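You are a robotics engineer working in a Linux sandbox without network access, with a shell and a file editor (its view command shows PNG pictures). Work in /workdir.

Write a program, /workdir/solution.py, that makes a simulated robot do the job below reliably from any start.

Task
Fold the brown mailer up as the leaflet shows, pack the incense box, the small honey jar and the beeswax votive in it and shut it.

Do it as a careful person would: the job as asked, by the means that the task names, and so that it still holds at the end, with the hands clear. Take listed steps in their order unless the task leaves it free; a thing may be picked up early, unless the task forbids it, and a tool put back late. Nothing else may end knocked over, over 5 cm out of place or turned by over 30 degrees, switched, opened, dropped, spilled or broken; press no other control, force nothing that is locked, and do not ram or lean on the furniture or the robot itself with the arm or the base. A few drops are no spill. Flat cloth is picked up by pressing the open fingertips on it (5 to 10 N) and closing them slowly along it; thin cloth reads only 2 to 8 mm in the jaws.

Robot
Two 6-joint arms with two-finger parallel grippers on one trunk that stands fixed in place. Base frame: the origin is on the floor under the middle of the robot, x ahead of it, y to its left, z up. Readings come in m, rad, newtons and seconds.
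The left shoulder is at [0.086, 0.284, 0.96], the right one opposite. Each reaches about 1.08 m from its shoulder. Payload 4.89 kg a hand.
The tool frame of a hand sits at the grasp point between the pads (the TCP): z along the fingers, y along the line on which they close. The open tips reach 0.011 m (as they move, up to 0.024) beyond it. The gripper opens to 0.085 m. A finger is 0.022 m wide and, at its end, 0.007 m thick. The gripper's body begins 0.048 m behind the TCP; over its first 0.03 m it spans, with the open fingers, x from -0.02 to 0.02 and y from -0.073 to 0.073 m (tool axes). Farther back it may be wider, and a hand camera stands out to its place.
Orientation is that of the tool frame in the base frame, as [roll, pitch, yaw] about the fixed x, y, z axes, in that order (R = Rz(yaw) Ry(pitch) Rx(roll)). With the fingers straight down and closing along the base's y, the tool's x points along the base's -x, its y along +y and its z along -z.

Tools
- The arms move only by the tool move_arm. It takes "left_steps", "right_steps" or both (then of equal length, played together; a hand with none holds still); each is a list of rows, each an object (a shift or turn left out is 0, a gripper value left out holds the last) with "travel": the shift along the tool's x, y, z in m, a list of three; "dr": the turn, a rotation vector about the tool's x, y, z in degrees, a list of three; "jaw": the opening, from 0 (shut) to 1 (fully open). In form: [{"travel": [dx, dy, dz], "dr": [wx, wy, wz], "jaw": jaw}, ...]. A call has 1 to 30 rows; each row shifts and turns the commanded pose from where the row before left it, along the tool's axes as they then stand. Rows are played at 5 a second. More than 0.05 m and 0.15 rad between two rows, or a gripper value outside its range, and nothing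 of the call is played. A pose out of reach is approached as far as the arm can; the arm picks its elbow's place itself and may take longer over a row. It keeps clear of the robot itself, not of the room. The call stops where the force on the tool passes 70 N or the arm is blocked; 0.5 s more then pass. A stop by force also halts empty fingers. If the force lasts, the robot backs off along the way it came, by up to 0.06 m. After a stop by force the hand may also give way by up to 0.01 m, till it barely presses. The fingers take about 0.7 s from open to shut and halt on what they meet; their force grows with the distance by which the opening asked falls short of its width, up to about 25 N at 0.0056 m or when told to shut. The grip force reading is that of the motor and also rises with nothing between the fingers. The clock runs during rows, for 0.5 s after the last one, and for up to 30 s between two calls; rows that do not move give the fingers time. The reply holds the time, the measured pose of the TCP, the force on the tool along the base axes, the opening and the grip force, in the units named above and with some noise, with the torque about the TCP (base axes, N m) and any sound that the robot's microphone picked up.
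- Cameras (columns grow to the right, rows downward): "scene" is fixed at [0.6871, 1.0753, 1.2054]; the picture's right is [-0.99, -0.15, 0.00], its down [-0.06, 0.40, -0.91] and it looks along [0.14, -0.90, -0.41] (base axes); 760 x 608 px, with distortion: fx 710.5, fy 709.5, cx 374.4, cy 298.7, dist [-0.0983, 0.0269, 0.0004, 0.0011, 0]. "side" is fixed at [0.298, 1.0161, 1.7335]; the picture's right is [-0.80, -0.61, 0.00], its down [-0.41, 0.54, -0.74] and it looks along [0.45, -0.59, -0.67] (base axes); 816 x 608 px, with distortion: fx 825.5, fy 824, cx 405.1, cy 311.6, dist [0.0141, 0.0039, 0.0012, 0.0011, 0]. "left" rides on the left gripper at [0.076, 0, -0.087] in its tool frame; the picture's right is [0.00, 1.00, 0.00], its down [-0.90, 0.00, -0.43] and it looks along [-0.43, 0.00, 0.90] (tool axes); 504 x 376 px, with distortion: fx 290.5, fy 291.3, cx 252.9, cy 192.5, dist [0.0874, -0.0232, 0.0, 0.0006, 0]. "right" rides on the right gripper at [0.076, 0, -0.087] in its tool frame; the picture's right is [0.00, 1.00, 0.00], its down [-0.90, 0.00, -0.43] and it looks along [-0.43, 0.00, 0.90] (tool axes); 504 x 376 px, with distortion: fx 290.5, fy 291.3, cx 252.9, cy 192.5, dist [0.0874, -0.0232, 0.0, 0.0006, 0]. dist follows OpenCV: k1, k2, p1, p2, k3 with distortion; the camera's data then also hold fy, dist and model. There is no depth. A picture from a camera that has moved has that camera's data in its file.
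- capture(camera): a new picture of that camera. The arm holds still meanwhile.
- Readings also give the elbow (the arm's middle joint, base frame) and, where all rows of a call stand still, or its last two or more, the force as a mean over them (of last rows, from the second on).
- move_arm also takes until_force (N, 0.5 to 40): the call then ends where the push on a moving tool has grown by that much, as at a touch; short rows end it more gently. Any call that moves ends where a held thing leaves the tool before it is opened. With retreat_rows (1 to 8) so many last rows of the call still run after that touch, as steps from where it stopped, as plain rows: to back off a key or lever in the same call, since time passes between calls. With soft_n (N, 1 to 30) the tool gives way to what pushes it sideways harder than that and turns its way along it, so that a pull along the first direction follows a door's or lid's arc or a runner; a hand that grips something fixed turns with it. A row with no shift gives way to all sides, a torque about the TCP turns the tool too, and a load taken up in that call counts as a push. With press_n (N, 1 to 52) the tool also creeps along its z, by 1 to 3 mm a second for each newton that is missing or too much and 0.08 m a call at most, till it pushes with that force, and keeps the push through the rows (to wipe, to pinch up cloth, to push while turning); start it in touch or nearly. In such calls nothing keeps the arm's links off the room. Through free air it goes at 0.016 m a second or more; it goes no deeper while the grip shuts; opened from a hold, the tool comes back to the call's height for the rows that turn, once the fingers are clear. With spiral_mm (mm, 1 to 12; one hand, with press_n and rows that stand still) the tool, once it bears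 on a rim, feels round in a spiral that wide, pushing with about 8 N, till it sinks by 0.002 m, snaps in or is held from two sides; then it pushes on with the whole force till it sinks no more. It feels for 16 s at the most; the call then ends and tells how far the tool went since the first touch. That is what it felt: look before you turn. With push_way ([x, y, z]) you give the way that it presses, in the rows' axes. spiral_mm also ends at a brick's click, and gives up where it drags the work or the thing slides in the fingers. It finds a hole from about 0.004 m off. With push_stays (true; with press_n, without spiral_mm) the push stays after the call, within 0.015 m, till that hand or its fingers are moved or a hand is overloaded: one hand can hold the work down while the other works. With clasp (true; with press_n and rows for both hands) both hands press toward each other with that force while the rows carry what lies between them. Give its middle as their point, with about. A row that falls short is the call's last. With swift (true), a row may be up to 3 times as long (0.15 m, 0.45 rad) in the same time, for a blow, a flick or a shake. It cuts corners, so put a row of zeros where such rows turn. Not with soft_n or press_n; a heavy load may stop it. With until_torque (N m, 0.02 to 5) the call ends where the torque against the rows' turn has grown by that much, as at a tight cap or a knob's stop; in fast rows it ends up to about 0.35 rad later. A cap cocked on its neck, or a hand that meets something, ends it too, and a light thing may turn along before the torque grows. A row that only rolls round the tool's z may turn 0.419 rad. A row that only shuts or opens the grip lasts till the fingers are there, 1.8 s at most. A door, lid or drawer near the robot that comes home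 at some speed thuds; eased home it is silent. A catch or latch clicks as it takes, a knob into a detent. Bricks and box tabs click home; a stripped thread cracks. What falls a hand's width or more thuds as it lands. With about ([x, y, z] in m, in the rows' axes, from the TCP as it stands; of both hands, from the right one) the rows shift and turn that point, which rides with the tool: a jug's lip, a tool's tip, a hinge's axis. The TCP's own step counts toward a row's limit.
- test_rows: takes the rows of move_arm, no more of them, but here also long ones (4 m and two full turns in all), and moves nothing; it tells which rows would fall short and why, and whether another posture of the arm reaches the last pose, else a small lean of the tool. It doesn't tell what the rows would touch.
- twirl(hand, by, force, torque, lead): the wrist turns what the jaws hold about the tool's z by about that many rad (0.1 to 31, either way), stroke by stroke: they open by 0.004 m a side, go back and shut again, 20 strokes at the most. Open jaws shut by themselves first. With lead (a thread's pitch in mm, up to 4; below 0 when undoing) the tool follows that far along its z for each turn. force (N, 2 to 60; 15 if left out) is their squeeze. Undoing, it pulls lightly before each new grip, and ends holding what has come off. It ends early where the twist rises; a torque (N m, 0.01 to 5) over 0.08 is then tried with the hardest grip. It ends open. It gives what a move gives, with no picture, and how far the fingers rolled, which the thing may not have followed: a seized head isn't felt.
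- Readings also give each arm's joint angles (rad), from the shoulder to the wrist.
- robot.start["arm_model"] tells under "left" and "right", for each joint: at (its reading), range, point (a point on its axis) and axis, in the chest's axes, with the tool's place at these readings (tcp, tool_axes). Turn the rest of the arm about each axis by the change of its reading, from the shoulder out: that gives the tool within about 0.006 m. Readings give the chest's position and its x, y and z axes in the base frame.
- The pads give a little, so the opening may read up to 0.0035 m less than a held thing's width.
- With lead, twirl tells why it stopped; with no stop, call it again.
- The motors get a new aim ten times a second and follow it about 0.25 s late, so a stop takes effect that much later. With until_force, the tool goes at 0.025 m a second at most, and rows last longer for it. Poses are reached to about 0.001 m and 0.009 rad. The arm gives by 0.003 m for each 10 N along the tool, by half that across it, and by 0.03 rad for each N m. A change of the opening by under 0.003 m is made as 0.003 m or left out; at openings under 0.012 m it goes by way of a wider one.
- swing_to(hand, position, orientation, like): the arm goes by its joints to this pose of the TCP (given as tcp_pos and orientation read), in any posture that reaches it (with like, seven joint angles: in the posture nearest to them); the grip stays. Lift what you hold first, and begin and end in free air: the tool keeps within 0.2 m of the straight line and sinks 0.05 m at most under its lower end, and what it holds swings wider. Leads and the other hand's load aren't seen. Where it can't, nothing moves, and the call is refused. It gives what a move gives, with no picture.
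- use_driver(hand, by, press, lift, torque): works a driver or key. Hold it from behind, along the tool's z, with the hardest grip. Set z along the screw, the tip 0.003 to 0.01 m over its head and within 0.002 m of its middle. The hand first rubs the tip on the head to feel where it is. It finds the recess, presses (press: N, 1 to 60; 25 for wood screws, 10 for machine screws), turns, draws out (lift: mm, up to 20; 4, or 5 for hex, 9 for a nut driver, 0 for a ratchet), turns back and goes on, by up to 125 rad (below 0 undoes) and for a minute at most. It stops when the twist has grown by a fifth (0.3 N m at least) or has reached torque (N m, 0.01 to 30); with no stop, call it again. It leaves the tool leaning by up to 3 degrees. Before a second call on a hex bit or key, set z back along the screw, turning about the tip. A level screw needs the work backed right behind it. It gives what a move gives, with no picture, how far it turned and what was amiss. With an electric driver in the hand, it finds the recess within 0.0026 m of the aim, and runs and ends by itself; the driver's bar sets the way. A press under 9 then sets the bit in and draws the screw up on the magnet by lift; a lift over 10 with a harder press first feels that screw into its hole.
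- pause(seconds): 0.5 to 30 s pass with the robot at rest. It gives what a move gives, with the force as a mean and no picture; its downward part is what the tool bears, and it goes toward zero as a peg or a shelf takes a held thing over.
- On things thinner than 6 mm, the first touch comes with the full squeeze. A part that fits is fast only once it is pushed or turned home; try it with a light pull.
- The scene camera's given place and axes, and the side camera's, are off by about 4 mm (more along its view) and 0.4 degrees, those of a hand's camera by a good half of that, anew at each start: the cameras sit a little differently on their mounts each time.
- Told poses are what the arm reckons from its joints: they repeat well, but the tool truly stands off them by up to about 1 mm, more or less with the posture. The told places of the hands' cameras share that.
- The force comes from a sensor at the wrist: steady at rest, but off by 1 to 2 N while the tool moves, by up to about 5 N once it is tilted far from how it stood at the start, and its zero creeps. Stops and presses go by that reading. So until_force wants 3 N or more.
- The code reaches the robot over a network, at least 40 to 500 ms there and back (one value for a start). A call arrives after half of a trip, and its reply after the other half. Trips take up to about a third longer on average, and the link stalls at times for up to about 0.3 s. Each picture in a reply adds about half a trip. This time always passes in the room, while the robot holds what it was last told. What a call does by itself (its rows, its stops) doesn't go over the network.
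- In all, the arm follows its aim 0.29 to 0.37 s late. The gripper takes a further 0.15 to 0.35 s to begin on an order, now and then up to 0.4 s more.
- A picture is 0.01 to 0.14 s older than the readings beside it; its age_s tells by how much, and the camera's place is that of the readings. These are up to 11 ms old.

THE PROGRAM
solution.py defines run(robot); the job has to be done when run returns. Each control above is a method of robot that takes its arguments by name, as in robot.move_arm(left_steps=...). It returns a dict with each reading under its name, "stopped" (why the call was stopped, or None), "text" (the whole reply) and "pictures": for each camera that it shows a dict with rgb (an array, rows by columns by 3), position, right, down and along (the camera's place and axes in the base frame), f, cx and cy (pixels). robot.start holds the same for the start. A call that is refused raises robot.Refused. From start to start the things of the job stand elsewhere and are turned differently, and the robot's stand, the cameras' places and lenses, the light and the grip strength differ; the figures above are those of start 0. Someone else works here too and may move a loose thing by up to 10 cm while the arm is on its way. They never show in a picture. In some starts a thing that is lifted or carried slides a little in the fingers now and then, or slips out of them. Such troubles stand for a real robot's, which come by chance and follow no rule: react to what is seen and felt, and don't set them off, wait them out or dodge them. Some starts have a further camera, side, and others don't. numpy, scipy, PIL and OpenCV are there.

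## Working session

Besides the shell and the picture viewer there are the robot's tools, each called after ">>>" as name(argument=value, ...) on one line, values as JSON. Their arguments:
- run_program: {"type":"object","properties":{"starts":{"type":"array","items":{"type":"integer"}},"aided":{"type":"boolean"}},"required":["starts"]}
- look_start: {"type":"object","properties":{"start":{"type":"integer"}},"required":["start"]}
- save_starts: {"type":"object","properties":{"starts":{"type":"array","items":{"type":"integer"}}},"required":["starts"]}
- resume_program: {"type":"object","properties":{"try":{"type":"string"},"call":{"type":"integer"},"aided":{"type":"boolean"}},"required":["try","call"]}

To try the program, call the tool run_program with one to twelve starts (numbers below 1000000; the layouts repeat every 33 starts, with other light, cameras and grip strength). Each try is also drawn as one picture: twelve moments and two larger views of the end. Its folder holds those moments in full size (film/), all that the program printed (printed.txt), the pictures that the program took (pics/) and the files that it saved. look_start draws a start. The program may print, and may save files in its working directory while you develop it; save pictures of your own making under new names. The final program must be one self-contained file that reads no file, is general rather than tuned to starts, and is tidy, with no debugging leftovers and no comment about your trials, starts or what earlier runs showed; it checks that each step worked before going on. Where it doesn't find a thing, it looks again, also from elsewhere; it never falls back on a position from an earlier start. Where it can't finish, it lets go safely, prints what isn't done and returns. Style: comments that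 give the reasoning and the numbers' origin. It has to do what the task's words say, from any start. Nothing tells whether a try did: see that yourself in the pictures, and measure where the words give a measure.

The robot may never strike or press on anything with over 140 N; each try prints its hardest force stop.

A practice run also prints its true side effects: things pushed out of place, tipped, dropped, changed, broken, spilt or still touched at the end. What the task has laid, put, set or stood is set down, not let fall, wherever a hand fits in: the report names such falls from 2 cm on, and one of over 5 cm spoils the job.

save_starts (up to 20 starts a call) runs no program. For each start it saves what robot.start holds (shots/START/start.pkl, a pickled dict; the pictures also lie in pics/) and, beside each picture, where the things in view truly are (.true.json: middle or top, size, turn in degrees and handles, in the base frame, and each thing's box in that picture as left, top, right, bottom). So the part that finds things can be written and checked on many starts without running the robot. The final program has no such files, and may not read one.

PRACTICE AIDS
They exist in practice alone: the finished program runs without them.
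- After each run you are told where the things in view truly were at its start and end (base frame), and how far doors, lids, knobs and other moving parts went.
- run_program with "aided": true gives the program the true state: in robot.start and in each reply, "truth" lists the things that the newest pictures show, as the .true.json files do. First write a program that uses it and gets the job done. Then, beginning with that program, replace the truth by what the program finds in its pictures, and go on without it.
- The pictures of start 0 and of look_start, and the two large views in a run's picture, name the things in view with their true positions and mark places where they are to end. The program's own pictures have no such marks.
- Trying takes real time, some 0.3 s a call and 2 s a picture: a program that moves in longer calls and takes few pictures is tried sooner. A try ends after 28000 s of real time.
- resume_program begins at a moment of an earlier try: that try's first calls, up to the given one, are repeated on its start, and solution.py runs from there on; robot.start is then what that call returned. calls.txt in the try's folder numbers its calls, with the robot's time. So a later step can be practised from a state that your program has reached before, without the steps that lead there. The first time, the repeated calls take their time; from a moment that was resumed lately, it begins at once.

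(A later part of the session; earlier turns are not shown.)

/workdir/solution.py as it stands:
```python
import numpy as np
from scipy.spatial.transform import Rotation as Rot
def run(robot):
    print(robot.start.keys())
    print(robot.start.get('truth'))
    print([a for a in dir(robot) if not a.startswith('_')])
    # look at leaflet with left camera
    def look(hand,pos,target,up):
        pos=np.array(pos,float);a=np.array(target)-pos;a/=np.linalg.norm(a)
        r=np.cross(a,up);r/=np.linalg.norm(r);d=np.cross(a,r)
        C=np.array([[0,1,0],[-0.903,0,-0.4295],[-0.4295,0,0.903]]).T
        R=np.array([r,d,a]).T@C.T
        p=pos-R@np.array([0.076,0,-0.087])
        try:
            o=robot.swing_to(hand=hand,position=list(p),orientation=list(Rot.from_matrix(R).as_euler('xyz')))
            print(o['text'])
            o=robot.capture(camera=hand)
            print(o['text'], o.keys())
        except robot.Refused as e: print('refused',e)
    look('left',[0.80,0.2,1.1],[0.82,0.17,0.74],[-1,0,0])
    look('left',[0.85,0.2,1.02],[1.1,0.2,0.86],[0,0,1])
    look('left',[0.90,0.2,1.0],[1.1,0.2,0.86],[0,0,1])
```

View /workdir/tmp/a.png

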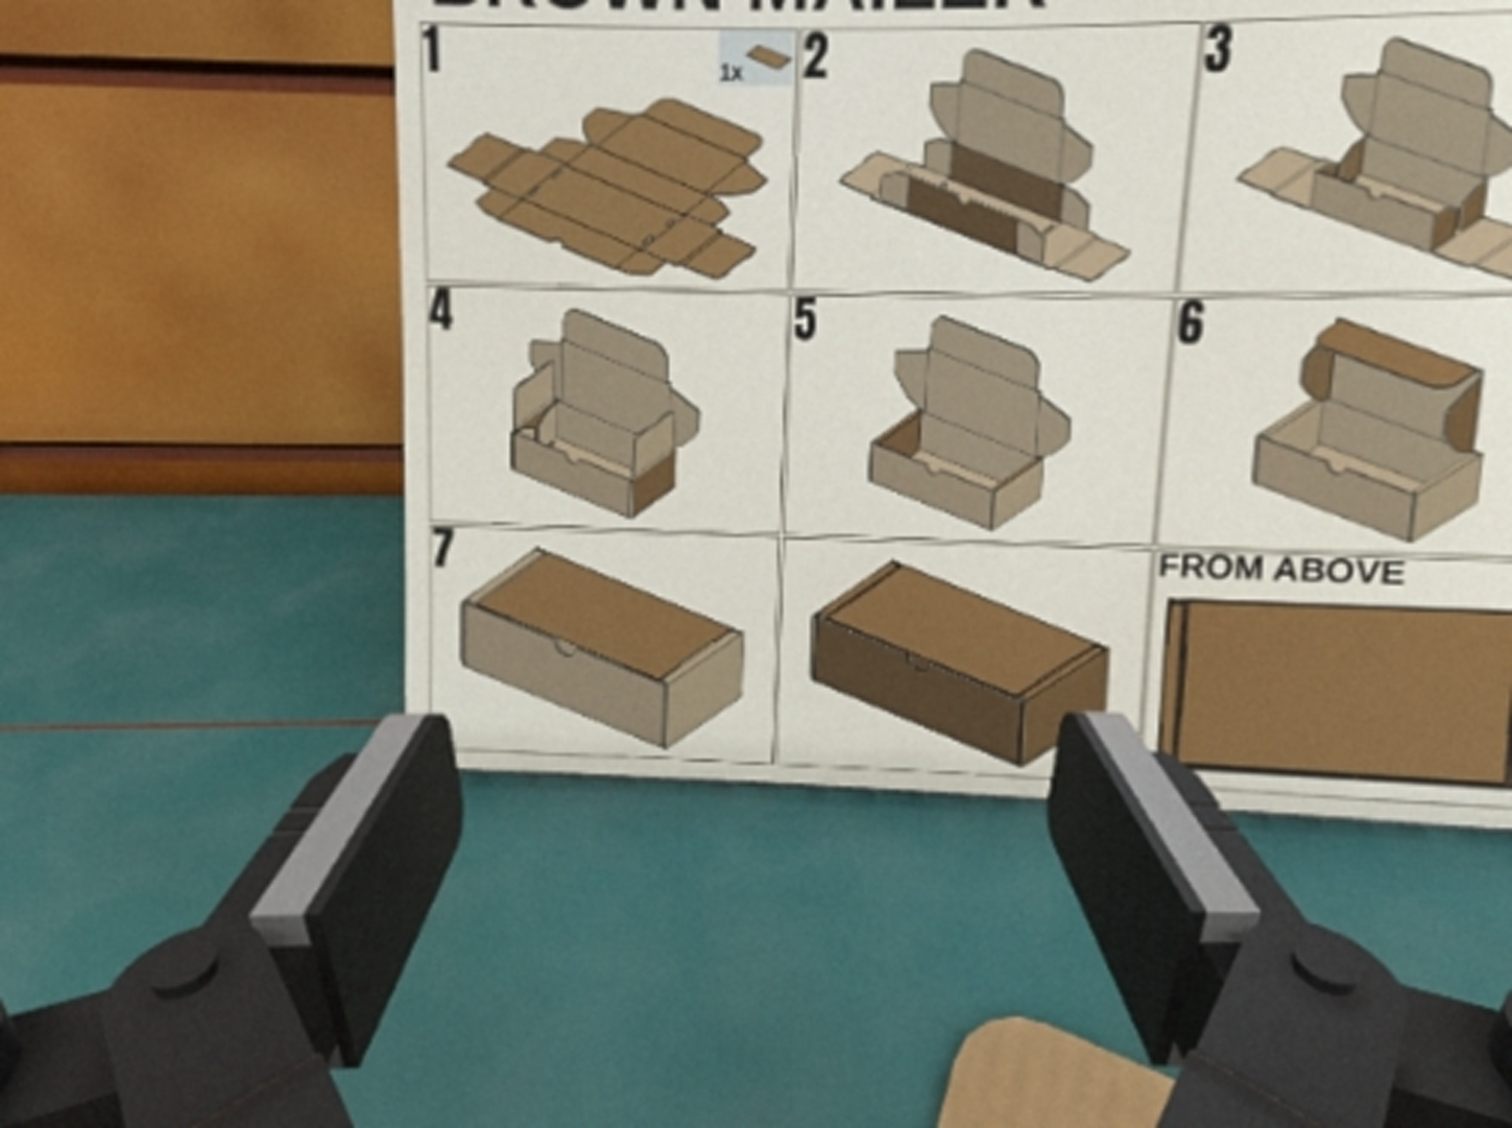

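View /workdir/runs/003_start0/film.png

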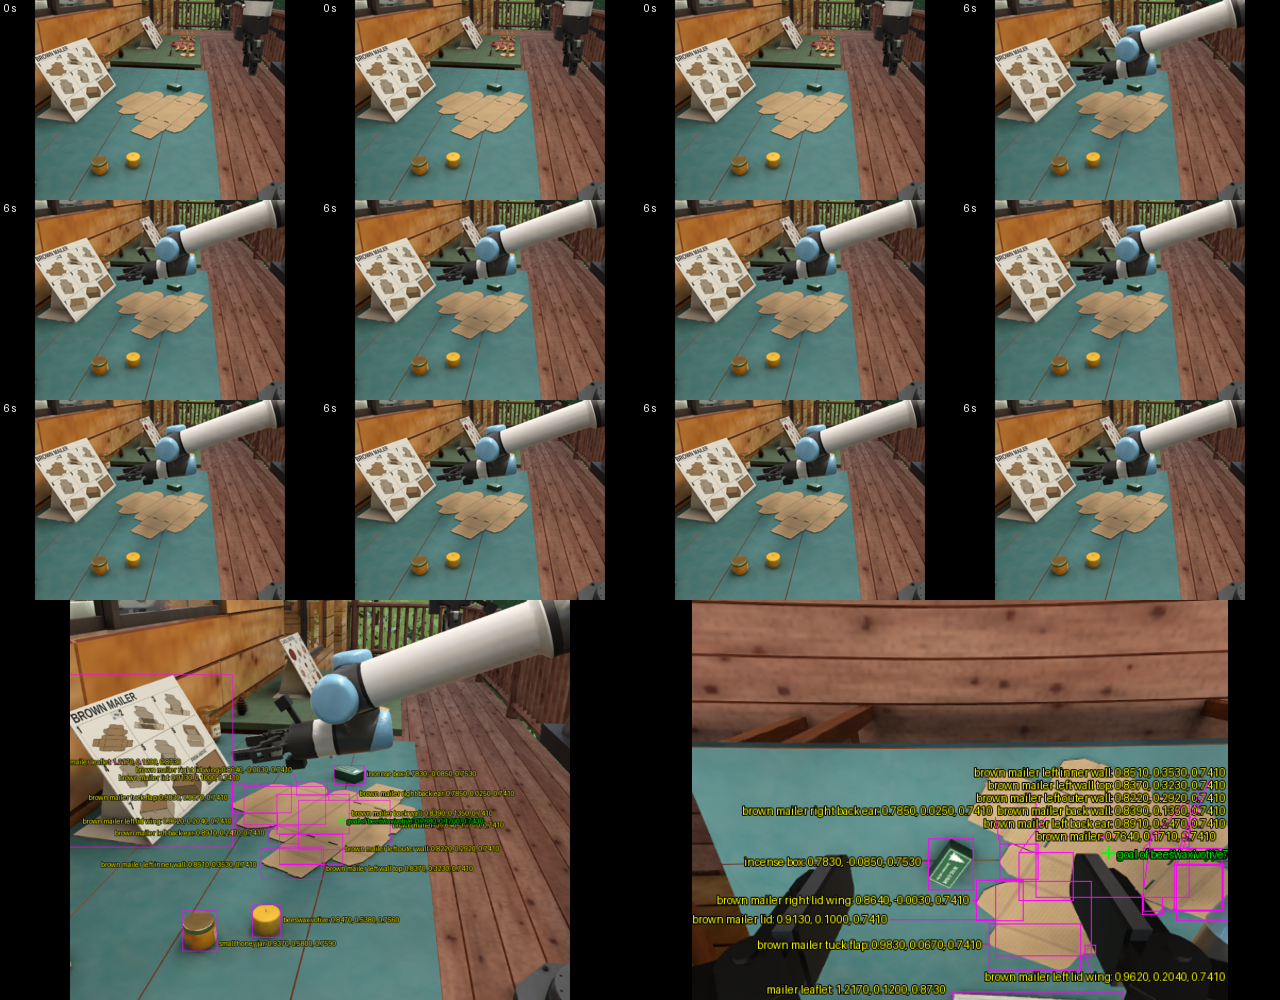

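```bash
cd /workdir && cat > tmp/geo.py <<'EOF'
import json,glob,pickle,numpy as np,collections
P=collections.defaultdict(lambda:collections.defaultdict(list))
poses={}
for i in range(33):
    th={}
    for f in sorted(glob.glob(f'shots/{i}/pics/*.true.json')):
        for t in json.load(open(f))['things']: th[t['name']]=t
    m=th['brown mailer'];c=np.array(m['centre'])
    a=np.radians(m['yaw'])
    R=np.array([[np.cos(a),-np.sin(a),0],[np.sin(a),np.cos(a),0],[0,0,1]])
    for n,t in th.items():
        if 'pivot' in t:
            for k in('centre','pivot'): P[n][k].append(R.T@(np.array(t[k])-c))
            P[n]['axis'].append(R.T@np.array(t['axis']))
            if 'handles' in t:P[n]['h'].append(R.T@(np.array(t['handles'][0])-c))
        if n=='brown mailer inside':P[n]['top'].append(R.T@(np.array(t['top'])-c))
        if 'leaflet' in n: print(i,t)
for n in sorted(P):
    print(n,len(next(iter(P[n].values()))),{k:np.round(np.mean(v,0)*(1 if k=='axis' else 1000),1).tolist() for k,v in P[n].items()})
for i in range(33):
    d=pickle.load(open(f'shots/{i}/start.pkl','rb'))
    print(i,d['left_tcp_pos'],d['left_orientation'],d['right_tcp_pos'],d['right_orientation'],d['chest position'],list(d['pictures']),d['pictures']['scene']['position'],d['pictures']['left']['f'],d['pictures']['left']['rgb'].shape)
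EOF
python3 tmp/geo.py; which gcc g++ cc; python3 -c "import numba" ; python3 -c "import matplotlib"
```

```text
brown mailer back wall 9 {'centre': [0.1, 83.4, 0.0], 'pivot': [0.1, 52.7, 0.0], 'axis': [1.0, -0.0, 0.0]}
brown mailer front wall 30 {'centre': [-0.1, -82.7, 0.0], 'pivot': [0.0, -52.5, 0.0], 'axis': [-1.0, 0.0, 0.0]}
brown mailer inside 33 {'top': [-0.1, 4.1, 2.0]}
brown mailer left back ear 15 {'centre': [-122.7, 81.9, 0.0], 'pivot': [-99.6, 84.0, 0.0], 'axis': [0.0, 1.0, 0.0], 'h': [-140.1, 78.1, 0.0]}
brown mailer left front ear 28 {'centre': [-123.1, -81.5, 0.0], 'pivot': [-100.0, -83.6, 0.0], 'axis': [0.0, 1.0, 0.0], 'h': [-140.4, -77.6, 0.0]}
brown mailer left inner wall 29 {'centre': [-201.1, 0.2, 0.0], 'pivot': [-171.2, 0.1, 0.0], 'axis': [0.0, 1.0, 0.0], 'h': [-223.4, 0.2, 0.0]}
brown mailer left lid wing 7 {'centre': [-113.4, 165.0, 0.0], 'pivot': [-91.4, 163.0, 0.0], 'axis': [0.0, 1.0, 0.0], 'h': [-135.3, 175.3, 0.0]}
brown mailer left outer wall 27 {'centre': [-133.9, 0.1, 0.0], 'pivot': [-103.2, 0.1, 0.0], 'axis': [0.0, 1.0, 0.0]}
brown mailer left wall top 28 {'centre': [-168.0, 0.2, 0.0], 'pivot': [-164.3, 0.2, 0.0], 'axis': [0.0, 1.0, 0.0]}
brown mailer lid 7 {'centre': [0.2, 164.5, 0.0], 'pivot': [0.1, 113.6, 0.0], 'axis': [1.0, -0.0, 0.0]}
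brown mailer right back ear 23 {'centre': [122.9, 81.7, 0.0], 'pivot': [99.8, 83.9, 0.0], 'axis': [-0.0, -1.0, 0.0], 'h': [140.2, 77.8, 0.0]}
brown mailer right front ear 30 {'centre': [122.9, -81.6, 0.0], 'pivot': [99.8, -83.8, 0.0], 'axis': [-0.0, -1.0, 0.0], 'h': [140.3, -77.8, 0.0]}
brown mailer right inner wall 32 {'centre': [201.1, -0.1, 0.0], 'pivot': [171.1, -0.1, 0.0], 'axis': [-0.0, -1.0, 0.0], 'h': [223.4, -0.2, 0.0]}
brown mailer right lid wing 12 {'centre': [114.1, 164.7, 0.0], 'pivot': [91.7, 163.0, 0.0], 'axis': [0.0, -1.0, 0.0], 'h': [135.8, 175.1, 0.0]}
brown mailer right outer wall 31 {'centre': [134.0, -0.2, 0.0], 'pivot': [103.3, -0.0, 0.0], 'axis': [-0.0, -1.0, 0.0]}
brown mailer right wall top 31 {'centre': [167.8, -0.2, 0.0], 'pivot': [164.2, -0.1, 0.0], 'axis': [-0.0, -1.0, 0.0]}
brown mailer tuck flap 5 {'centre': [0.2, 242.4, 0.0], 'pivot': [0.3, 215.2, 0.0], 'axis': [1.0, -0.0, 0.0], 'h': [0.0, 261.3, 0.0]}
0 [0.5215, 0.3717, 1.01] [3.141, 0.0, -3.142] [0.5565, -0.0665, 1.0783] [3.14, 0.0, 3.14] [0.0001, -0.0001, 0.9599] ['scene', 'right', 'left', 'side'] [0.6871 1.0753 1.2054] 290.5 (376, 504, 3)
1 [0.5406, 0.4119, 1.0016] [3.141, 0.0, -3.141] [0.5601, -0.0252, 1.0215] [3.142, 0.0, -3.141] [0.0, -0.0001, 0.96] ['scene', 'right', 'left', 'side'] [0.3624 0.9705 1.2038] 290.5 (376, 504, 3)
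2 [0.4996, 0.4599, 1.0481] [-3.14, -0.002, 3.141] [0.5602, -0.0058, 1.0801] [3.14, 0.0, -3.141] [-0.0, -0.0, 0.96] ['scene', 'right', 'left', 'side'] [ 0.4091 -0.7889  1.411 ] 290.5 (376, 504, 3)
3 [0.4981, 0.4673, 1.0168] [3.141, 0.0, 3.141] [0.5559, -0.0719, 1.0598] [3.14, 0.0, -3.141] [-0.0, 0.0001, 0.9599] ['scene', 'right', 'left', 'side'] [ 0.344  -0.5143  1.157 ] 290.5 (376, 504, 3)
4 [0.6244, 0.4966, 0.9795] [3.142, 0.0, -3.142] [0.5515, -0.1012, 1.0604] [3.14, 0.0, -3.138] [0.0, 0.0, 0.96] ['scene', 'right', 'left', 'side'] [0.6746 1.1207 1.057 ] 290.5 (376, 504, 3)
5 [0.5714, 0.3712, 1.0128] [-3.14, 0.0, 3.142] [0.548, -0.1159, 1.0622] [3.14, 0.0, 3.141] [-0.0, -0.0001, 0.9599] ['scene', 'right', 'left', 'side'] [0.5947 0.9104 1.1084] 290.5 (376, 504, 3)
6 [0.4984, 0.4657, 1.0641] [3.142, 0.0, 3.142] [0.5589, 0.0415, 1.0198] [3.141, 0.0, -3.14] [-0.0, -0.0001, 0.96] ['scene', 'right', 'left', 'side'] [ 0.5806 -0.5508  1.1158] 290.5 (376, 504, 3)
7 [0.5847, 0.4464, 0.9954] [-3.141, 0.0, 3.142] [0.558, -0.0519, 0.984] [-3.141, 0.0, -3.142] [-0.0001, -0.0002, 0.96] ['scene', 'right', 'left', 'side'] [0.5512 1.0651 1.2007] 290.5 (376, 504, 3)
8 [0.4682, 0.4463, 0.978] [3.141, 0.0, 3.142] [0.5603, 0.0038, 1.0197] [3.14, 0.002, -3.14] [-0.0001, -0.0, 0.9599] ['scene', 'right', 'left', 'side'] [0.3556 0.9458 1.2017] 290.5 (376, 504, 3)
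9 [0.5833, 0.5281, 0.9788] [-3.141, 0.0, 3.141] [0.6122, -0.0296, 0.9911] [3.142, 0.0, 3.141] [-0.0001, 0.0001, 0.96] ['scene', 'right', 'left', 'side'] [0.0554 0.6403 1.0878] 290.5 (376, 504, 3)
10 [0.5409, 0.4055, 1.0721] [3.141, 0.0, 3.14] [0.5581, -0.0503, 1.0484] [3.141, 0.0, -3.141] [0.0, -0.0002, 0.96] ['scene', 'right', 'left', 'side'] [0.468  0.9648 1.2047] 290.5 (376, 504, 3)
11 [0.5652, 0.4164, 1.0691] [-3.141, 0.0, -3.142] [0.5929, -0.022, 0.9956] [-3.141, 0.0, -3.141] [0.0001, -0.0, 0.9599] ['scene', 'right', 'left', 'side'] [0.4999 1.0382 1.1108] 290.5 (376, 504, 3)
12 [0.6013, 0.414, 1.0373] [3.141, 0.002, 3.142] [0.5606, -0.0065, 1.0244] [-3.141, 0.0, -3.142] [-0.0001, -0.0001, 0.96] ['scene', 'right', 'left', 'side'] [ 0.7465 -0.6512  1.0797] 290.5 (376, 504, 3)
13 [0.6277, 0.4839, 1.0658] [3.141, 0.0, -3.141] [0.6484, -0.0784, 0.992] [3.142, 0.0, 3.141] [0.0001, 0.0, 0.96] ['scene', 'right', 'left', 'side'] [ 0.7423 -0.7278  1.2053] 290.5 (376, 504, 3)
14 [0.3991, 0.5049, 1.0108] [3.141, 0.0, 3.142] [0.5598, 0.0293, 0.9777] [-3.141, 0.002, 3.142] [0.0, -0.0001, 0.9602] ['scene', 'right', 'left', 'side'] [ 0.6767 -0.5945  1.1996] 290.5 (376, 504, 3)
15 [0.4863, 0.5067, 0.995] [3.141, -0.002, -3.14] [0.6057, -0.032, 0.9783] [3.142, 0.0, 3.142] [0.0001, -0.0, 0.96] ['scene', 'right', 'left', 'side'] [0.3991 1.0551 1.2815] 290.5 (376, 504, 3)
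16 [0.5989, 0.5163, 1.0372] [-3.14, -0.002, -3.14] [0.5579, -0.0536, 1.0228] [-3.141, 0.0, 3.141] [0.0001, -0.0002, 0.96] ['scene', 'right', 'left', 'side'] [0.4372 1.0028 1.0484] 290.5 (376, 504, 3)
17 [0.4749, 0.4554, 1.0143] [3.141, 0.0, 3.141] [0.5571, -0.0602, 1.0776] [3.14, 0.0, 3.14] [-0.0001, 0.0001, 0.96] ['scene', 'right', 'left', 'side'] [0.6249 1.0171 1.1408] 290.5 (376, 504, 3)
18 [0.5793, 0.4505, 1.035] [-3.142, 0.0, 3.141] [0.5598, -0.0287, 1.0238] [-3.142, 0.0, -3.14] [-0.0001, 0.0001, 0.9601] ['scene', 'right', 'left', 'side'] [ 0.4782 -0.8134  1.3229] 290.5 (376, 504, 3)
19 [0.5226, 0.4324, 1.076] [-3.141, 0.002, -3.142] [0.6078, -0.1029, 1.0248] [-3.141, 0.0, -3.142] [-0.0, -0.0001, 0.96] ['scene', 'right', 'left', 'side'] [ 0.2647 -0.4789  1.0752] 290.5 (376, 504, 3)
20 [0.476, 0.4604, 1.027] [3.142, 0.0, -3.142] [0.5594, -0.0409, 1.0072] [-3.141, 0.0, -3.141] [0.0, 0.0001, 0.9602] ['scene', 'right', 'left', 'side'] [0.492  0.9886 1.26  ] 290.5 (376, 504, 3)
21 [0.5454, 0.4176, 1.0018] [-3.141, 0.0, -3.142] [0.6575, -0.0767, 0.9997] [3.141, 0.0, 3.14] [0.0001, 0.0001, 0.96] ['scene', 'right', 'left', 'side'] [0.1431 0.6214 1.1188] 290.5 (376, 504, 3)
22 [0.4776, 0.3833, 1.045] [3.14, 0.001, -3.142] [0.597, -0.045, 1.0203] [-3.141, 0.0, -3.141] [-0.0001, 0.0, 0.9599] ['scene', 'right', 'left', 'side'] [ 0.3906 -0.6278  1.2363] 290.5 (376, 504, 3)
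23 [0.4457, 0.4378, 1.0776] [-3.138, 0.0, -3.14] [0.5598, -0.0238, 0.9941] [-3.141, 0.0, -3.141] [-0.0001, -0.0, 0.9599] ['scene', 'right', 'left', 'side'] [0.134  1.3079 1.3326] 290.5 (376, 504, 3)
24 [0.5572, 0.4916, 1.0267] [-3.141, 0.0, -3.14] [0.5506, -0.1062, 0.9997] [-3.141, 0.0, -3.141] [-0.0, -0.0001, 0.96] ['scene', 'right', 'left', 'side'] [-0.0472 -0.7249  1.1266] 290.5 (376, 504, 3)
25 [0.4988, 0.3556, 1.0368] [3.141, 0.0, 3.142] [0.5561, -0.0708, 1.0528] [-3.141, 0.002, -3.141] [0.0, -0.0001, 0.96] ['scene', 'right', 'left', 'side'] [ 0.4404 -0.5385  1.0656] 290.5 (376, 504, 3)
26 [0.6306, 0.4753, 0.9933] [3.141, 0.0, 3.142] [0.555, -0.0766, 1.0384] [3.14, 0.0, -3.141] [-0.0001, 0.0, 0.9599] ['scene', 'right', 'left', 'side'] [0.0405 1.025  1.1484] 290.5 (376, 504, 3)
27 [0.5606, -0.0117, 1.0534] [-3.141, 0.0, 3.141] [0.5301, -0.5271, 0.9863] [-3.14, 0.002, 3.138] [-0.0, 0.0001, 0.96] ['scene', 'right', 'left', 'side'] [ 0.7546 -1.1326  1.1077] 290.5 (376, 504, 3)
28 [0.5465, 0.3682, 0.9715] [-3.142, 0.0, -3.142] [0.5381, -0.1564, 1.0339] [3.141, 0.0, 3.142] [0.0001, 0.0, 0.96] ['scene', 'right', 'left', 'side'] [0.1041 1.0986 1.2666] 290.5 (376, 504, 3)
29 [0.5843, 0.3394, 1.007] [3.141, 0.0, 3.141] [0.6059, -0.1379, 1.0511] [-3.142, -0.002, 3.142] [-0.0, 0.0, 0.9602] ['scene', 'right', 'left', 'side'] [ 0.2942 -0.9233  1.1446] 290.5 (376, 504, 3)
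30 [0.5041, 0.4405, 1.0148] [-3.14, 0.0, -3.141] [0.5599, -0.0248, 1.0095] [3.141, 0.002, -3.141] [-0.0, 0.0001, 0.9599] ['scene', 'right', 'left', 'side'] [0.3354 0.8924 1.0687] 290.5 (376, 504, 3)
31 [0.5272, 0.4211, 1.047] [-3.141, 0.0, 3.141] [0.5607, 0.0021, 0.9878] [-3.141, 0.002, -3.142] [-0.0001, -0.0, 0.96] ['scene', 'right', 'left', 'side'] [0.6138 1.025  1.2622] 290.5 (376, 504, 3)
32 [0.5288, 0.4007, 1.0724] [-3.141, 0.0, 3.141] [0.6043, -0.1245, 0.9988] [3.141, 0.0, 3.141] [0.0001, -0.0001, 0.96] ['scene', 'right', 'left', 'side'] [ 0.6473 -0.9389  1.2417] 290.5 (376, 504, 3)which: no gcc in (/usr/local/sbin:/usr/local/bin:/usr/sbin:/usr/bin:/sbin:/bin)
which: no g++ in (/usr/local/sbin:/usr/local/bin:/usr/sbin:/usr/bin:/sbin:/bin)
which: no cc in (/usr/local/sbin:/usr/local/bin:/usr/sbin:/usr/bin:/sbin:/bin)
Traceback (most recent call last):
  File "<string>", line 1, in <module>
    import numba
ModuleNotFoundError: No module named 'numba'
Traceback (most recent call last):
  File "<string>", line 1, in <module>
    import matplotlib
ModuleNotFoundError: No module named 'matplotlib'
```

```bash
cd /workdir && mkdir -p dev && cat > dev/cam.py <<'EOF'
import json,glob,pickle,numpy as np,cv2
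def load_pic(path):
    j=json.load(open(path.replace('.png','.json')))
    j['rgb']=cv2.imread(path)[:,:,::-1].copy()
    return j
def project(cam,P):
    P=np.asarray(P,float)-np.asarray(cam['position'])
    z=P@np.asarray(cam['along']);x=P@np.asarray(cam['right'])/z;y=P@np.asarray(cam['down'])/z
    k1,k2,p1,p2,k3=cam.get('dist',[0]*5)
    r2=x*x+y*y;s=1+r2*(k1+r2*(k2+r2*k3))
    u=x*s+2*p1*x*y+p2*(r2+2*x*x);v=y*s+p1*(r2+2*y*y)+2*p2*x*y
    uv=np.stack([cam['f']*u+cam['cx'],cam.get('fy',cam['f'])*v+cam['cy']],-1)
    uv[(z<=0)|(r2>1.6)]=-1000
    return uv
def rectify(cam,origin,ex,ey,nx,ny):
    i,j=np.meshgrid(np.arange(nx),np.arange(ny))
    P=np.asarray(origin)+i[...,None]*np.asarray(ex)+j[...,None]*np.asarray(ey)
    uv=project(cam,P).astype(np.float32)
    return cv2.remap(cam['rgb'],uv[...,0],uv[...,1],cv2.INTER_CUBIC)
def truth(i):
    th={}
    for f in sorted(glob.glob(f'/workdir/shots/{i}/pics/*.true.json')):
        for t in json.load(open(f))['things']: th[t['name']]=t
    return th
def start(i): return pickle.load(open(f'/workdir/shots/{i}/start.pkl','rb'))
EOF
cat > tmp/t1.py <<'EOF'
import sys;sys.path.insert(0,'dev')
from cam import *
ims=[]
for i in range(33):
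    d=start(i)
    best=None
    out=[]
    for c in ('scene',):
        im=rectify(d['pictures'][c],[1.45,1.1,0.74],[0,-0.005,0],[-0.005,0,0],400,200)
        out.append(im)
    im=np.ascontiguousarray(out[0][:,:,::-1])
    for x in (0.6,1.0): cv2.line(im,(0,int((1.45-x)/0.005)),(400,int((1.45-x)/0.005)),(255,255,255),1)
    cv2.line(im,(220,0),(220,200),(255,255,255),1)
    cv2.putText(im,str(i),(5,25),0,0.8,(0,0,255),2)
    ims.append(im)
while len(ims)%5: ims.append(np.zeros_like(ims[0]))
cv2.imwrite('tmp/a.png',np.vstack([np.hstack(ims[j:j+5]) for j in range(0,len(ims),5)]))
EOF
python3 tmp/t1.py
```

```text
(no output)
```

View /workdir/tmp/a.png

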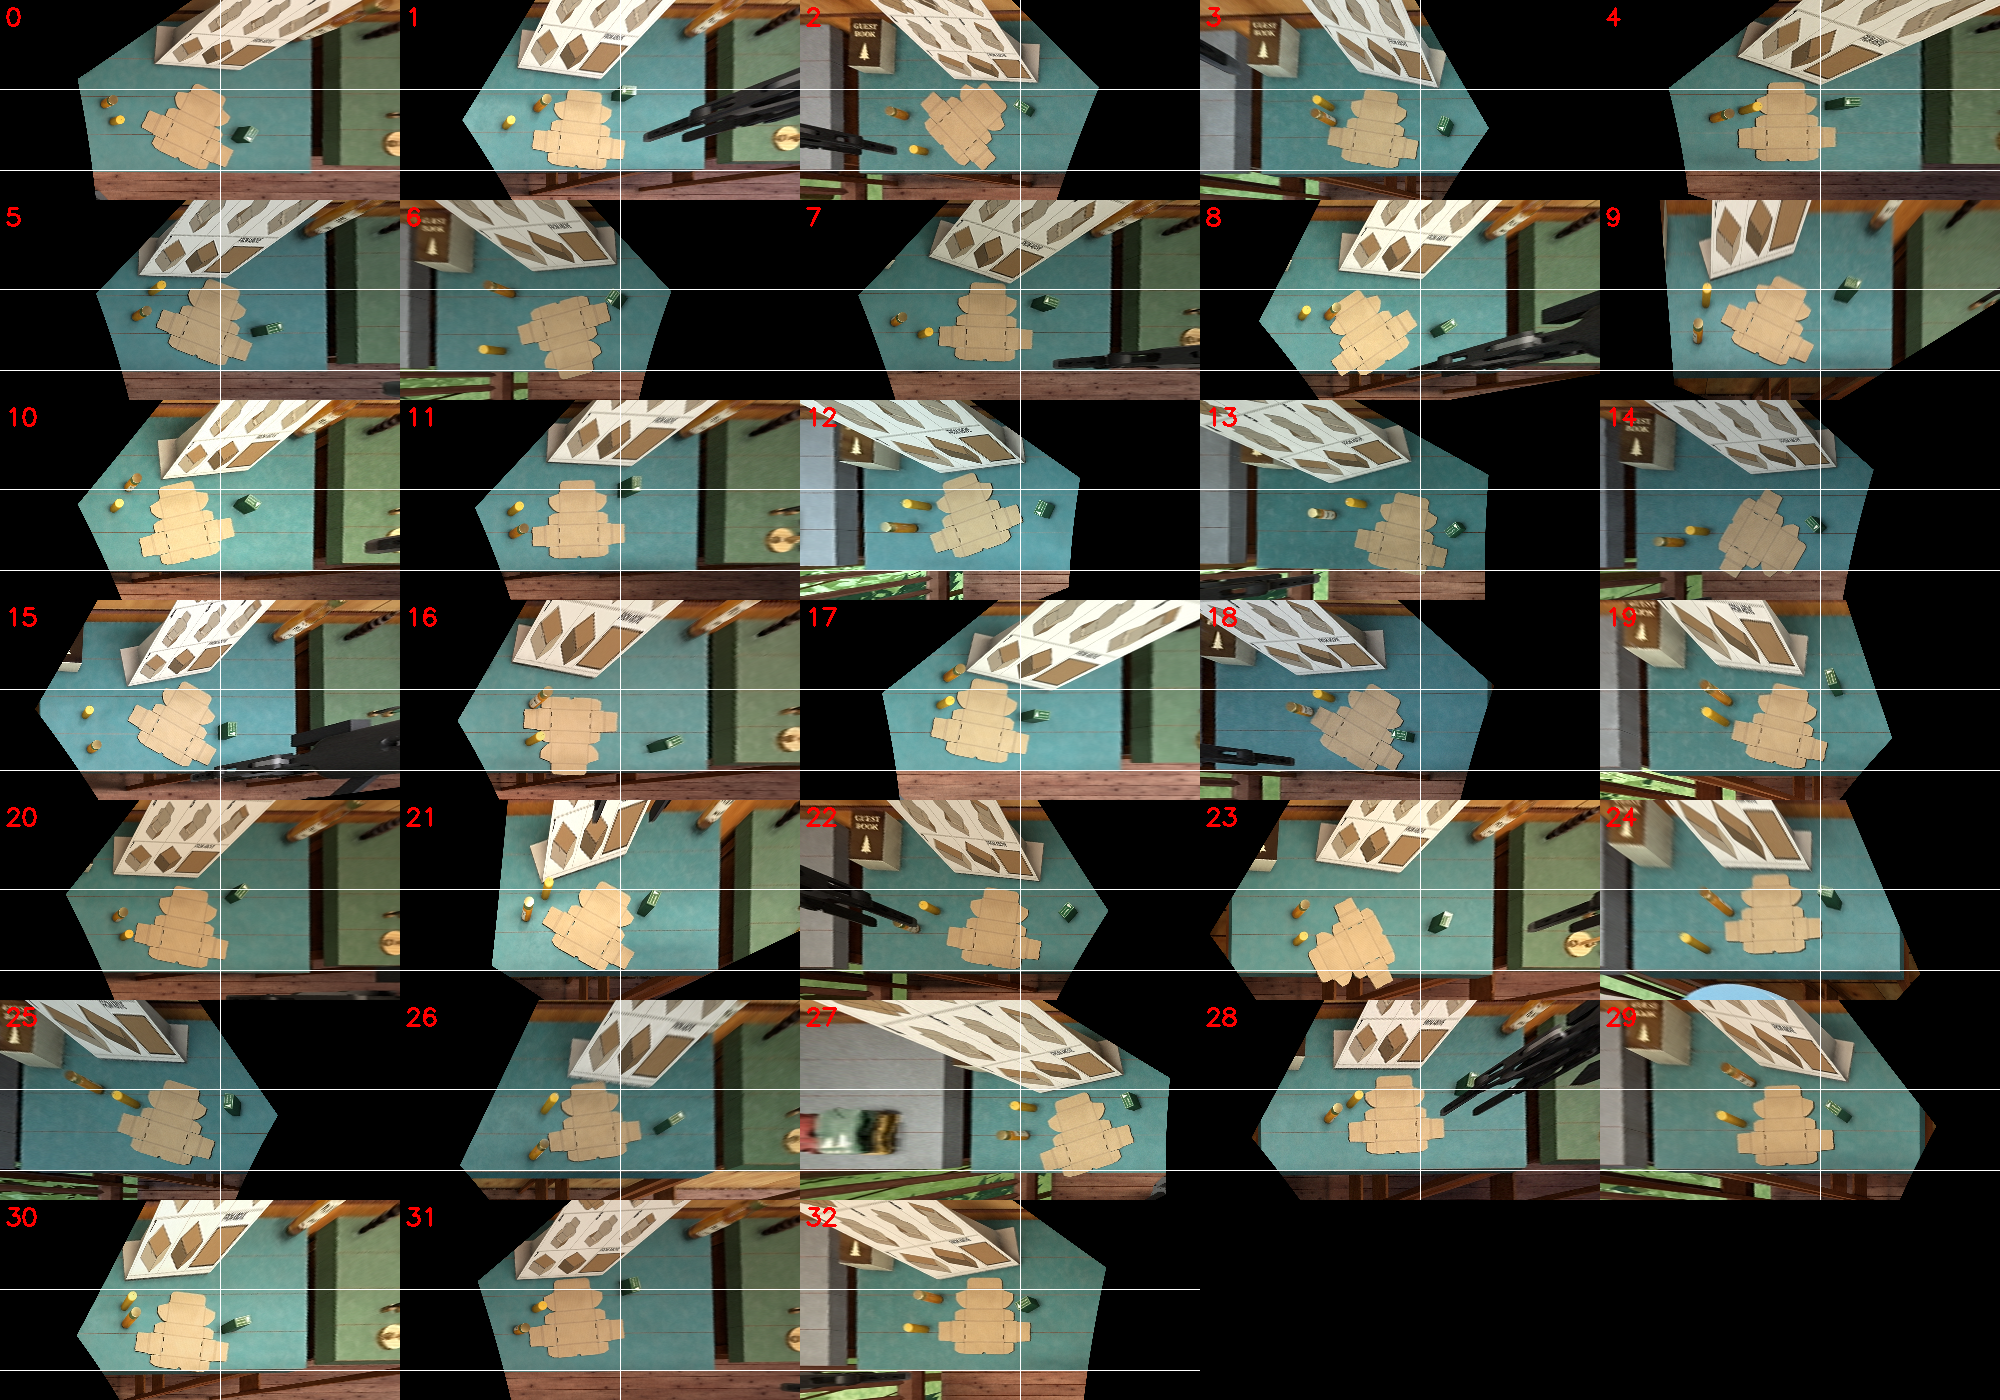

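```bash
cd /workdir && cat > dev/lib0.py <<'EOF'
import time
import numpy as np
import cv2
from scipy.spatial.transform import Rotation as Rot
np.set_printoptions(precision=4,suppress=True,linewidth=160)
HANDS=('left','right')
def unit(v):
    v=np.asarray(v,float);return v/np.linalg.norm(v)
def rot(axis,deg): return Rot.from_rotvec(unit(axis)*np.radians(deg)).as_matrix()
def aim(z,y):
    z=unit(z);y=np.asarray(y,float);y=unit(y-z*(y@z));return np.column_stack([np.cross(y,z),y,z])
class Bot:
    def __init__(s,robot):
        s.r=robot;s.o=dict(robot.start);s.cmd={};s.jaw={}
        for h in HANDS:
            s.cmd[h]=s.pose(h);s.jaw[h]=min(1,s.o[h+'_finger_gap']/0.085)
    def pose(s,h): return np.array(s.o[h+'_tcp_pos']),Rot.from_euler('xyz',s.o[h+'_orientation']).as_matrix()
    def F(s,h): return np.array(s.o[h+'_contact_force'])
    def take(s,o):
        s.o.update(o);return o
    def rows(s,paths,step,turn):
        n=len(next(iter(paths.values())));cur={h:s.cmd[h] for h in paths};out={h:[] for h in paths};poses={h:[] for h in paths}
        for i in range(n):
            k=1
            for h in paths:
                p,R=paths[h][i][:2]
                k=max(k,int(np.ceil(np.linalg.norm(p-cur[h][0])/step-1e-6)),int(np.ceil(Rot.from_matrix(cur[h][1].T@R).magnitude()/turn-1e-6)))
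            for h in paths:
                w=paths[h][i];p,R=w[:2];p0,R0=cur[h];rv=Rot.from_matrix(R0.T@R).as_rotvec()
                pp,RR=p0,R0
                for j in range(1,k+1):
                    pn=p0+(p-p0)*j/k;Rn=R0@Rot.from_rotvec(rv*j/k).as_matrix()
                    row={'travel':[float(v) for v in RR.T@(pn-pp)],'dr':[float(v) for v in np.degrees(rv/k)]}
                    if len(w)>2 and w[2] is not None: row['jaw']=float(w[2]);s.jaw[h]=w[2]
                    out[h].append(row);poses[h].append((pn,Rn));pp,RR=pn,Rn
                cur[h]=(p,R)
        return out,poses
    def move(s,left=None,right=None,step=0.04,turn=0.14,**kw):
        paths={h:p for h,p in zip(HANDS,(left,right)) if p is not None}
        out,poses=s.rows(paths,step,turn);n=len(next(iter(out.values())))
        for a in range(0,n,30):
            o=s.take(s.r.move_arm(**{h+'_steps':out[h][a:a+30] for h in out},**kw))
            if o['stopped'] or 'press_n' in kw:
                for h in paths:s.cmd[h]=s.pose(h)
                if o['stopped']:print('stopped:',o['stopped']);return o
            else:
                for h in paths:s.cmd[h]=poses[h][min(n,a+30)-1]
        return o
    def go(s,h,p,R=None,jaw=None,**kw):
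        return s.move(**{h:[(np.asarray(p,float),s.cmd[h][1] if R is None else R,jaw)]},**kw)
    def cap(s,c):
        o=s.r.capture(camera=c)
        if 'truth' in o:s.o['truth']=o['truth']
        return o['pictures'][c]
    def things(s): return {t['name'].replace('brown mailer ',''):t for t in s.o.get('truth',[])}
    def angles(s): return {n:t['now'] for n,t in s.things().items() if 'now' in t and abs(t['now'])>0.4}
    def frame(s):
        m=s.things()['brown mailer'];c=np.array(m['centre']);c[2]=0.74
        return c,rot([0,0,1],m['yaw'])
    def show(s,tag,h=None):
        for k in ([h] if h else HANDS):
            p,R=s.pose(k)
            print(tag,'t',s.o['clock'],k,'err mm',np.round((p-s.cmd[k][0])*1000,1),'deg',round(np.degrees(Rot.from_matrix(R.T@s.cmd[k][1]).magnitude()),2),'p',p,'F',s.F(k),'gap',s.o[k+'_finger_gap'])
EOF
cat > dev/e1.py <<'EOF'
def run(robot):
    b=Bot(robot);c,M=b.frame()
    W=lambda x,y,z:c+M@np.array([x,y,z])/1000
    D=aim([0,0,-1],[0,1,0])
    t=time.time()
    o=b.go('left',W(0,0,200),D,jaw=0);print(o.keys(),list(o['pictures']),time.time()-t)
    print(o['text'])
    t=time.time()
    # top views
    Rv=rot([0,1,0],25)@D
    for x,y,z in((0,80,250),(-140,0,90),(0,-40,90),(-80,180,90)):
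        cam=W(x,y,z+87)
        b.go('left',cam-Rv@np.array([0.076,0,-0.087]),Rv,jaw=1);b.show('view','left');b.cap('left')
    print('time',time.time()-t)
    b.go('left',W(-280,0,60),D,jaw=0)
    b.go('left',W(-280,0,30));b.show('above','left')
    o=b.go('left',W(-280,0,15),step=0.002,until_force=3);b.show('touch','left');print(o['text'])
    for i in range(3):
        b.move(left=[b.cmd['left']]*2);b.show('still','left')
    p=b.cmd['left'][0]
    for i in range(1,5):
        b.move(left=[(p-[0,0,0.001*i],D)]*3);b.show('down','left')
    b.go('left',W(-280,0,40));b.show('up','left')
    b.cap('scene')
EOF
cat > dev/mk.sh <<'EOF'
#!/bin/bash
cd /workdir; cat "$@" > solution.py; python3 -m py_compile solution.py
EOF
chmod +x dev/mk.sh; dev/mk.sh dev/lib0.py dev/e1.py
```

```text
(no output)
```

>>> run_program(starts=[29], aided=true)

```text
start 29: the program ran to its end; ended at 35 s after 21 calls; force stops 1, the hardest at 164 N; side effects: none; picture: runs/004_start29/film.png
truly, at the start (base frame, m): brown mailer middle [0.728, 0.15, 0.741], turned -87.0 degrees; incense box middle [0.858, -0.131, 0.753], turned -126.0 degrees; brown mailer inside top [0.732, 0.15, 0.743], turned -87.0 degrees; small honey jar middle [1.014, 0.314, 0.759], turned -75.0 degrees; beeswax votive middle [0.815, 0.362, 0.756], turned 113.0 degrees; brown mailer left front ear middle [0.641, 0.269, 0.741], turned to -0.0 degrees (shut 90.0, open 0.0); brown mailer left inner wall middle [0.719, 0.351, 0.741], turned to 0.0 degrees (shut 90.0, open 0.0); brown mailer left wall top middle [0.72, 0.318, 0.741], turned to 0.0 degrees (shut 90.0, open 0.0); brown mailer left outer wall middle [0.722, 0.284, 0.741], turned to -0.0 degrees (shut 90.0, open 0.0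); brown mailer front wall middle [0.645, 0.146, 0.741], turned to -0.0 degrees (shut 90.0, open 0.0); brown mailer right inner wall middle [0.737, -0.051, 0.741], turned to 0.0 degrees (shut 90.0, open 0.0); brown mailer left back ear middle [0.804, 0.276, 0.741], turned to 0.0 degrees (shut 90.0, open 0.0); brown mailer right front ear middle [0.652, 0.023, 0.741], turned to -0.0 degrees (shut 90.0, open 0.0); brown mailer right wall top middle [0.736, -0.018, 0.741], turned to 0.0 degrees (shut 90.0, open 0.0); brown mailer right outer wall middle [0.734, 0.016, 0.741], turned to -0.0 degrees (shut 90.0, open 0.0); brown mailer back wall middle [0.811, 0.154, 0.741], turned to -0.0 degrees (shut 90.0, open 0.0)
truly, at the end (base frame, m): brown mailer middle [0.728, 0.15, 0.741], turned -87.0 degrees; incense box middle [0.858, -0.131, 0.753], turned -126.0 degrees; brown mailer inside top [0.732, 0.15, 0.743], turned -87.0 degrees; small honey jar middle [1.014, 0.314, 0.759], turned -75.0 degrees; beeswax votive middle [0.815, 0.362, 0.756], turned 113.0 degrees; brown mailer left inner wall middle [0.719, 0.351, 0.741], turned to 0.0 degrees (shut 90.0, open 0.0); brown mailer left wall top middle [0.72, 0.318, 0.741], turned to 0.0 degrees (shut 90.0, open 0.0); brown mailer left outer wall middle [0.722, 0.284, 0.741], turned to -0.0 degrees (shut 90.0, open 0.0); brown mailer left front ear middle [0.641, 0.269, 0.741], turned to -0.0 degrees (shut 90.0, open 0.0); brown mailer left back ear middle [0.804, 0.276, 0.741], turned to 0.0 degrees (shut 90.0, open 0.0); brown mailer left lid wing middle [0.887, 0.272, 0.741], turned to 0.0 degrees (shut 90.0, open 0.0); brown mailer front wall middle [0.645, 0.146, 0.741], turned to -0.0 degrees (shut 90.0, open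 0.0); brown mailer back wall middle [0.811, 0.154, 0.741], turned to -0.0 degrees (shut 90.0, open 0.0); brown mailer lid middle [0.892, 0.157, 0.741], turned to -0.0 degrees (shut 90.0, open 0.0); brown mailer right inner wall middle [0.737, -0.051, 0.741], turned to 0.0 degrees (shut 90.0, open 0.0); brown mailer right front ear middle [0.652, 0.023, 0.741], turned to -0.0 degrees (shut 90.0, open 0.0)
truly, parts that move: brown mailer left front ear turns from 90 (shut) to 0 (open) degrees: -0 at the start, -0 to -0 on the way, -0 at the end; brown mailer left inner wall turns from 90 (shut) to 0 (open) degrees: 0 at the start, 0 to 0 on the way, 0 at the end; brown mailer left wall top turns from 90 (shut) to 0 (open) degrees: 0 at the start, 0 to 0 on the way, 0 at the end; brown mailer left outer wall turns from 90 (shut) to 0 (open) degrees: -0 at the start, -0 to -0 on the way, -0 at the end; brown mailer front wall turns from 90 (shut) to 0 (open) degrees: -0 at the start, -0 to -0 on the way, -0 at the end; brown mailer right inner wall turns from 90 (shut) to 0 (open) degrees: 0 at the start, 0 to 0 on the way, 0 at the end; brown mailer left back ear turns from 90 (shut) to 0 (open) degrees: 0 at the start, 0 to 0 on the way, 0 at the end; brown mailer right front ear turns from 90 (shut) to 0 (open) degrees: -0 at the start, -0 to -0 on the way, -0 at the end
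4] F [ 0.  -0.5  0.4] gap 0.0847
view t 15.9 left err mm [-65.4 -23.8  -1.2] deg 5.69 p [0.8703 0.2155 0.8048] F [ 0.4 -0.3  0.1] gap 0.0847
time 11.827301263809204
stopped: stopped in row 1 (left hand): the force on the tool passed its limit at 164 N (the readings are from after the stop); the commanded pose is now the measured one
above t 21.2 left err mm [0. 0. 0.] deg 0.0 p [0.6514 0.4056 0.7647] F [-2.4 -0.2  4.2] gap 0.0
stopped: stopped in row 2 (left hand): the force on the tool changed by as much as was asked; the commanded pose now lies on the row's line, as far along as the tool got
touch t 22.6 left err mm [0. 0. 0.] deg 0.0 p [0.6524 0.4059 0.7648] F [ 0.  -0.4  0.7] gap 0.0
clock: 22.6
left_tcp_pos: [0.6524, 0.4059, 0.7648]
left_orientation: [-3.14, 0.096, 3.138]
left_contact_force: [0.0, -0.4, 0.7]
left_torque: [0.09, -0.07, 0.01]
left_finger_gap: 0.0
left_gripper_force: 21.8
left_joint angles: [-0.213, 0.569, 0.0, 1.962, 2.625, 1.548, -0.215]
left_elbow: [0.2859, 0.4621, 1.318]
right_tcp_pos: [0.6059, -0.1375, 1.051]
right_orientation: [-3.142, -0.002, 3.142]
right_contact_force: [-0.1, -0.6, -0.5]
right_torque: [0.07, -0.02, 0.0]
right_finger_gap: 0.0851
right_gripper_force: 0.0
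right_joint angles: [0.258, 0.276, 0.0, 1.491, 1.765, 1.571, 0.258]
right_elbow: [0.1701, -0.384, 1.369]
left joints allow a turn about the tool's z of: [2.793, -3.142]
chest position: [-0.0, 0.0, 0.9602]
chest axes: [[1.0, 0.0, 0.0], [0.0, 1.0, 0.0], [0.0, 0.0, 1.0]]
stops so far: 1, the hardest at 164 N
stopped in row 2 (left hand): the force on the tool changed by as much as was asked; the commanded pose now lies on the row's line, as far along as the tool got
still t 24.7 left err mm [-0.6  0.1  0.1] deg 0.11 p [0.6518 0.406  0.7649] F [ 0.5 -1.   2.4] gap 0.0
still t 26.1 left err mm [-0.7  0.1  0.1] deg 0.11 p [0.6517 0.406  0.7649] F [ 0.8 -1.1  2.5] gap 0.0
still t 27.4 left err mm [-0.7  0.1  0.1] deg 0.11 p [0.6517 0.406  0.7649] F [ 0.6 -1.   2.6] gap 0.0
down t 28.9 left err mm [-1.8  0.2  0.1] deg 0.23 p [0.6506 0.4061 0.7639] F [-0.3 -0.8  0.3] gap 0.0
down t 30.4 left err mm [-1.8  0.2  1.1] deg 0.21 p [0.6506 0.4061 0.7639] F [-1.7 -1.   5.2] gap 0.0
down t 31.9 left err mm [-1.8  0.2  2.1] deg 0.21 p [0.6506 0.4061 0.7639] F [-1.8 -0.7  5.1] gap 0.0
down t 33.4 left err mm [-1.8  0.2  3.1] deg 0.21 p [0.6506 0.4061 0.7639] F [-2.7 -0.7  7.5] gap 0.0
up t 34.8 left err mm [-1.2  0.5 -0.6] deg 0.25 p [0.7121 0.4301 0.7794] F [-0.5 -0.6 -0.7] gap 0.0
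```

```bash
cd /workdir && head -40 runs/004_start29/printed.txt; cat runs/004_start29/calls.txt; ls runs/004_start29/pics; cat > tmp/t2.py <<'EOF'
import sys;sys.path.insert(0,'dev')
from cam import *
fs=sorted(glob.glob('runs/004_start29/pics/*left.png'))[1:]
print(fs)
ims=[cv2.imread(f) for f in fs[:4]]
cv2.imwrite('tmp/a.png',cv2.resize(np.vstack([np.hstack(ims[:2]),np.hstack(ims[2:4])]),None,fx=1.6,fy=1.6,interpolation=cv2.INTER_CUBIC))
EOF
python3 tmp/t2.py
```

```text
dict_keys(['stopped', 'text', 'clock', 'left_tcp_pos', 'left_orientation', 'left_contact_force', 'left_torque', 'left_finger_gap', 'left_gripper_force', 'left_joint angles', 'left_elbow', 'right_tcp_pos', 'right_orientation', 'right_contact_force', 'right_torque', 'right_finger_gap', 'right_gripper_force', 'right_joint angles', 'right_elbow', "left joints allow a turn about the tool's z of", 'chest position', 'chest axes', 'truth', 'pictures']) [] 2.7988264560699463
clock: 3.1
left_tcp_pos: [0.7277, 0.1502, 0.9393]
left_orientation: [3.14, 0.004, -3.14]
left_contact_force: [-0.2, -0.4, 0.2]
left_torque: [0.06, -0.02, -0.01]
left_finger_gap: 0.0
left_gripper_force: 22.1
left_joint angles: [0.197, 0.593, 0.0, 1.318, 1.913, 1.574, 0.199]
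left_elbow: [0.2919, 0.3658, 1.3121]
right_tcp_pos: [0.6059, -0.1377, 1.051]
right_orientation: [-3.142, -0.002, 3.142]
right_contact_force: [0.1, 0.0, -0.7]
right_torque: [0.01, 0.02, 0.01]
right_finger_gap: 0.0851
right_gripper_force: 0.1
right_joint angles: [0.258, 0.276, 0.0, 1.491, 1.765, 1.571, 0.258]
right_elbow: [0.1701, -0.384, 1.369]
left joints allow a turn about the tool's z of: [3.142, -2.793]
chest position: [-0.0, 0.0, 0.9602]
chest axes: [[1.0, 0.0, 0.0], [0.0, 1.0, 0.0], [0.0, 0.0, 1.0]]
view t 5.8 left err mm [-24.8  -0.2  -6.1] deg 5.23 p [0.8152 0.154  0.9599] F [-0.4 -0.7 -0.2] gap 0.0847
view t 9.4 left err mm [ -9.  -2. -13.] deg 5.23 p [0.7438 0.2878 0.793 ] F [-0.3 -0.5  0.3] gap 0.0847
view t 12.5 left err mm [ -9.   -0.3 -16.6] deg 5.23 p [0.7112 0.1476 0.7894] F [ 0.  -0.5  0.4] gap 0.0847
view t 15.9 left err mm [-65.4 -23.8  -1.2] deg 5.69 p [0.8703 0.2155 0.8048] F [ 0.4 -0.3  0.1] gap 0.0847
time 11.827301263809204
stopped: stopped in row 1 (left hand): the force on the tool passed its limit at 164 N (the readings are from after the stop); the commanded pose is now the measured one
above t 21.2 left err mm [0. 0. 0.] deg 0.0 p [0.6514 0.4056 0.7647] F [-2.4 -0.2  4.2] gap 0.0
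stopped: stopped in row 2 (left hand): the force on the tool changed by as much as was asked; the commanded pose now lies on the row's line, as far along as the tool got
touch t 22.6 left err mm [0. 0. 0.] deg 0.0 p [0.6524 0.4059 0.7648] F [ 0.  -0.4  0.7] gap 0.0
clock: 22.6
left_tcp_pos: [0.6524, 0.4059, 0.7648]
left_orientation: [-3.14, 0.096, 3.138]
left_contact_force: [0.0, -0.4, 0.7]
left_torque: [0.09, -0.07, 0.01]
left_finger_gap: 0.0
left_gripper_force: 21.8
left_joint angles: [-0.213, 0.569, 0.0, 1.962, 2.625, 1.548, -0.215]
left_elbow: [0.2859, 0.4621, 1.318]
right_tcp_pos: [0.6059, -0.1375, 1.051]
1 3.1 s move_arm
2 5.8 s move_arm
3 6.1 s capture
4 9.4 s move_arm
5 9.7 s capture
6 12.5 s move_arm
7 12.9 s capture
8 15.9 s move_arm
9 16.2 s capture
10 20.0 s move_arm
11 21.2 s move_arm
12 22.6 s move_arm
13 24.7 s move_arm
14 26.1 s move_arm
15 27.4 s move_arm
16 28.9 s move_arm
17 30.4 s move_arm
18 31.9 s move_arm
19 33.4 s move_arm
20 34.8 s move_arm
21 35.1 s capture
000_left.json
000_left.png
000_right.json
000_right.png
000_scene.json
000_scene.png
000_side.json
000_side.png
004_left.json
004_left.png
006_left.json
006_left.png
009_left.json
009_left.png
011_left.json
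011_left.png
026_scene.json
026_scene.png
['runs/004_start29/pics/004_left.png', 'runs/004_start29/pics/006_left.png', 'runs/004_start29/pics/009_left.png', 'runs/004_start29/pics/011_left.png']
```

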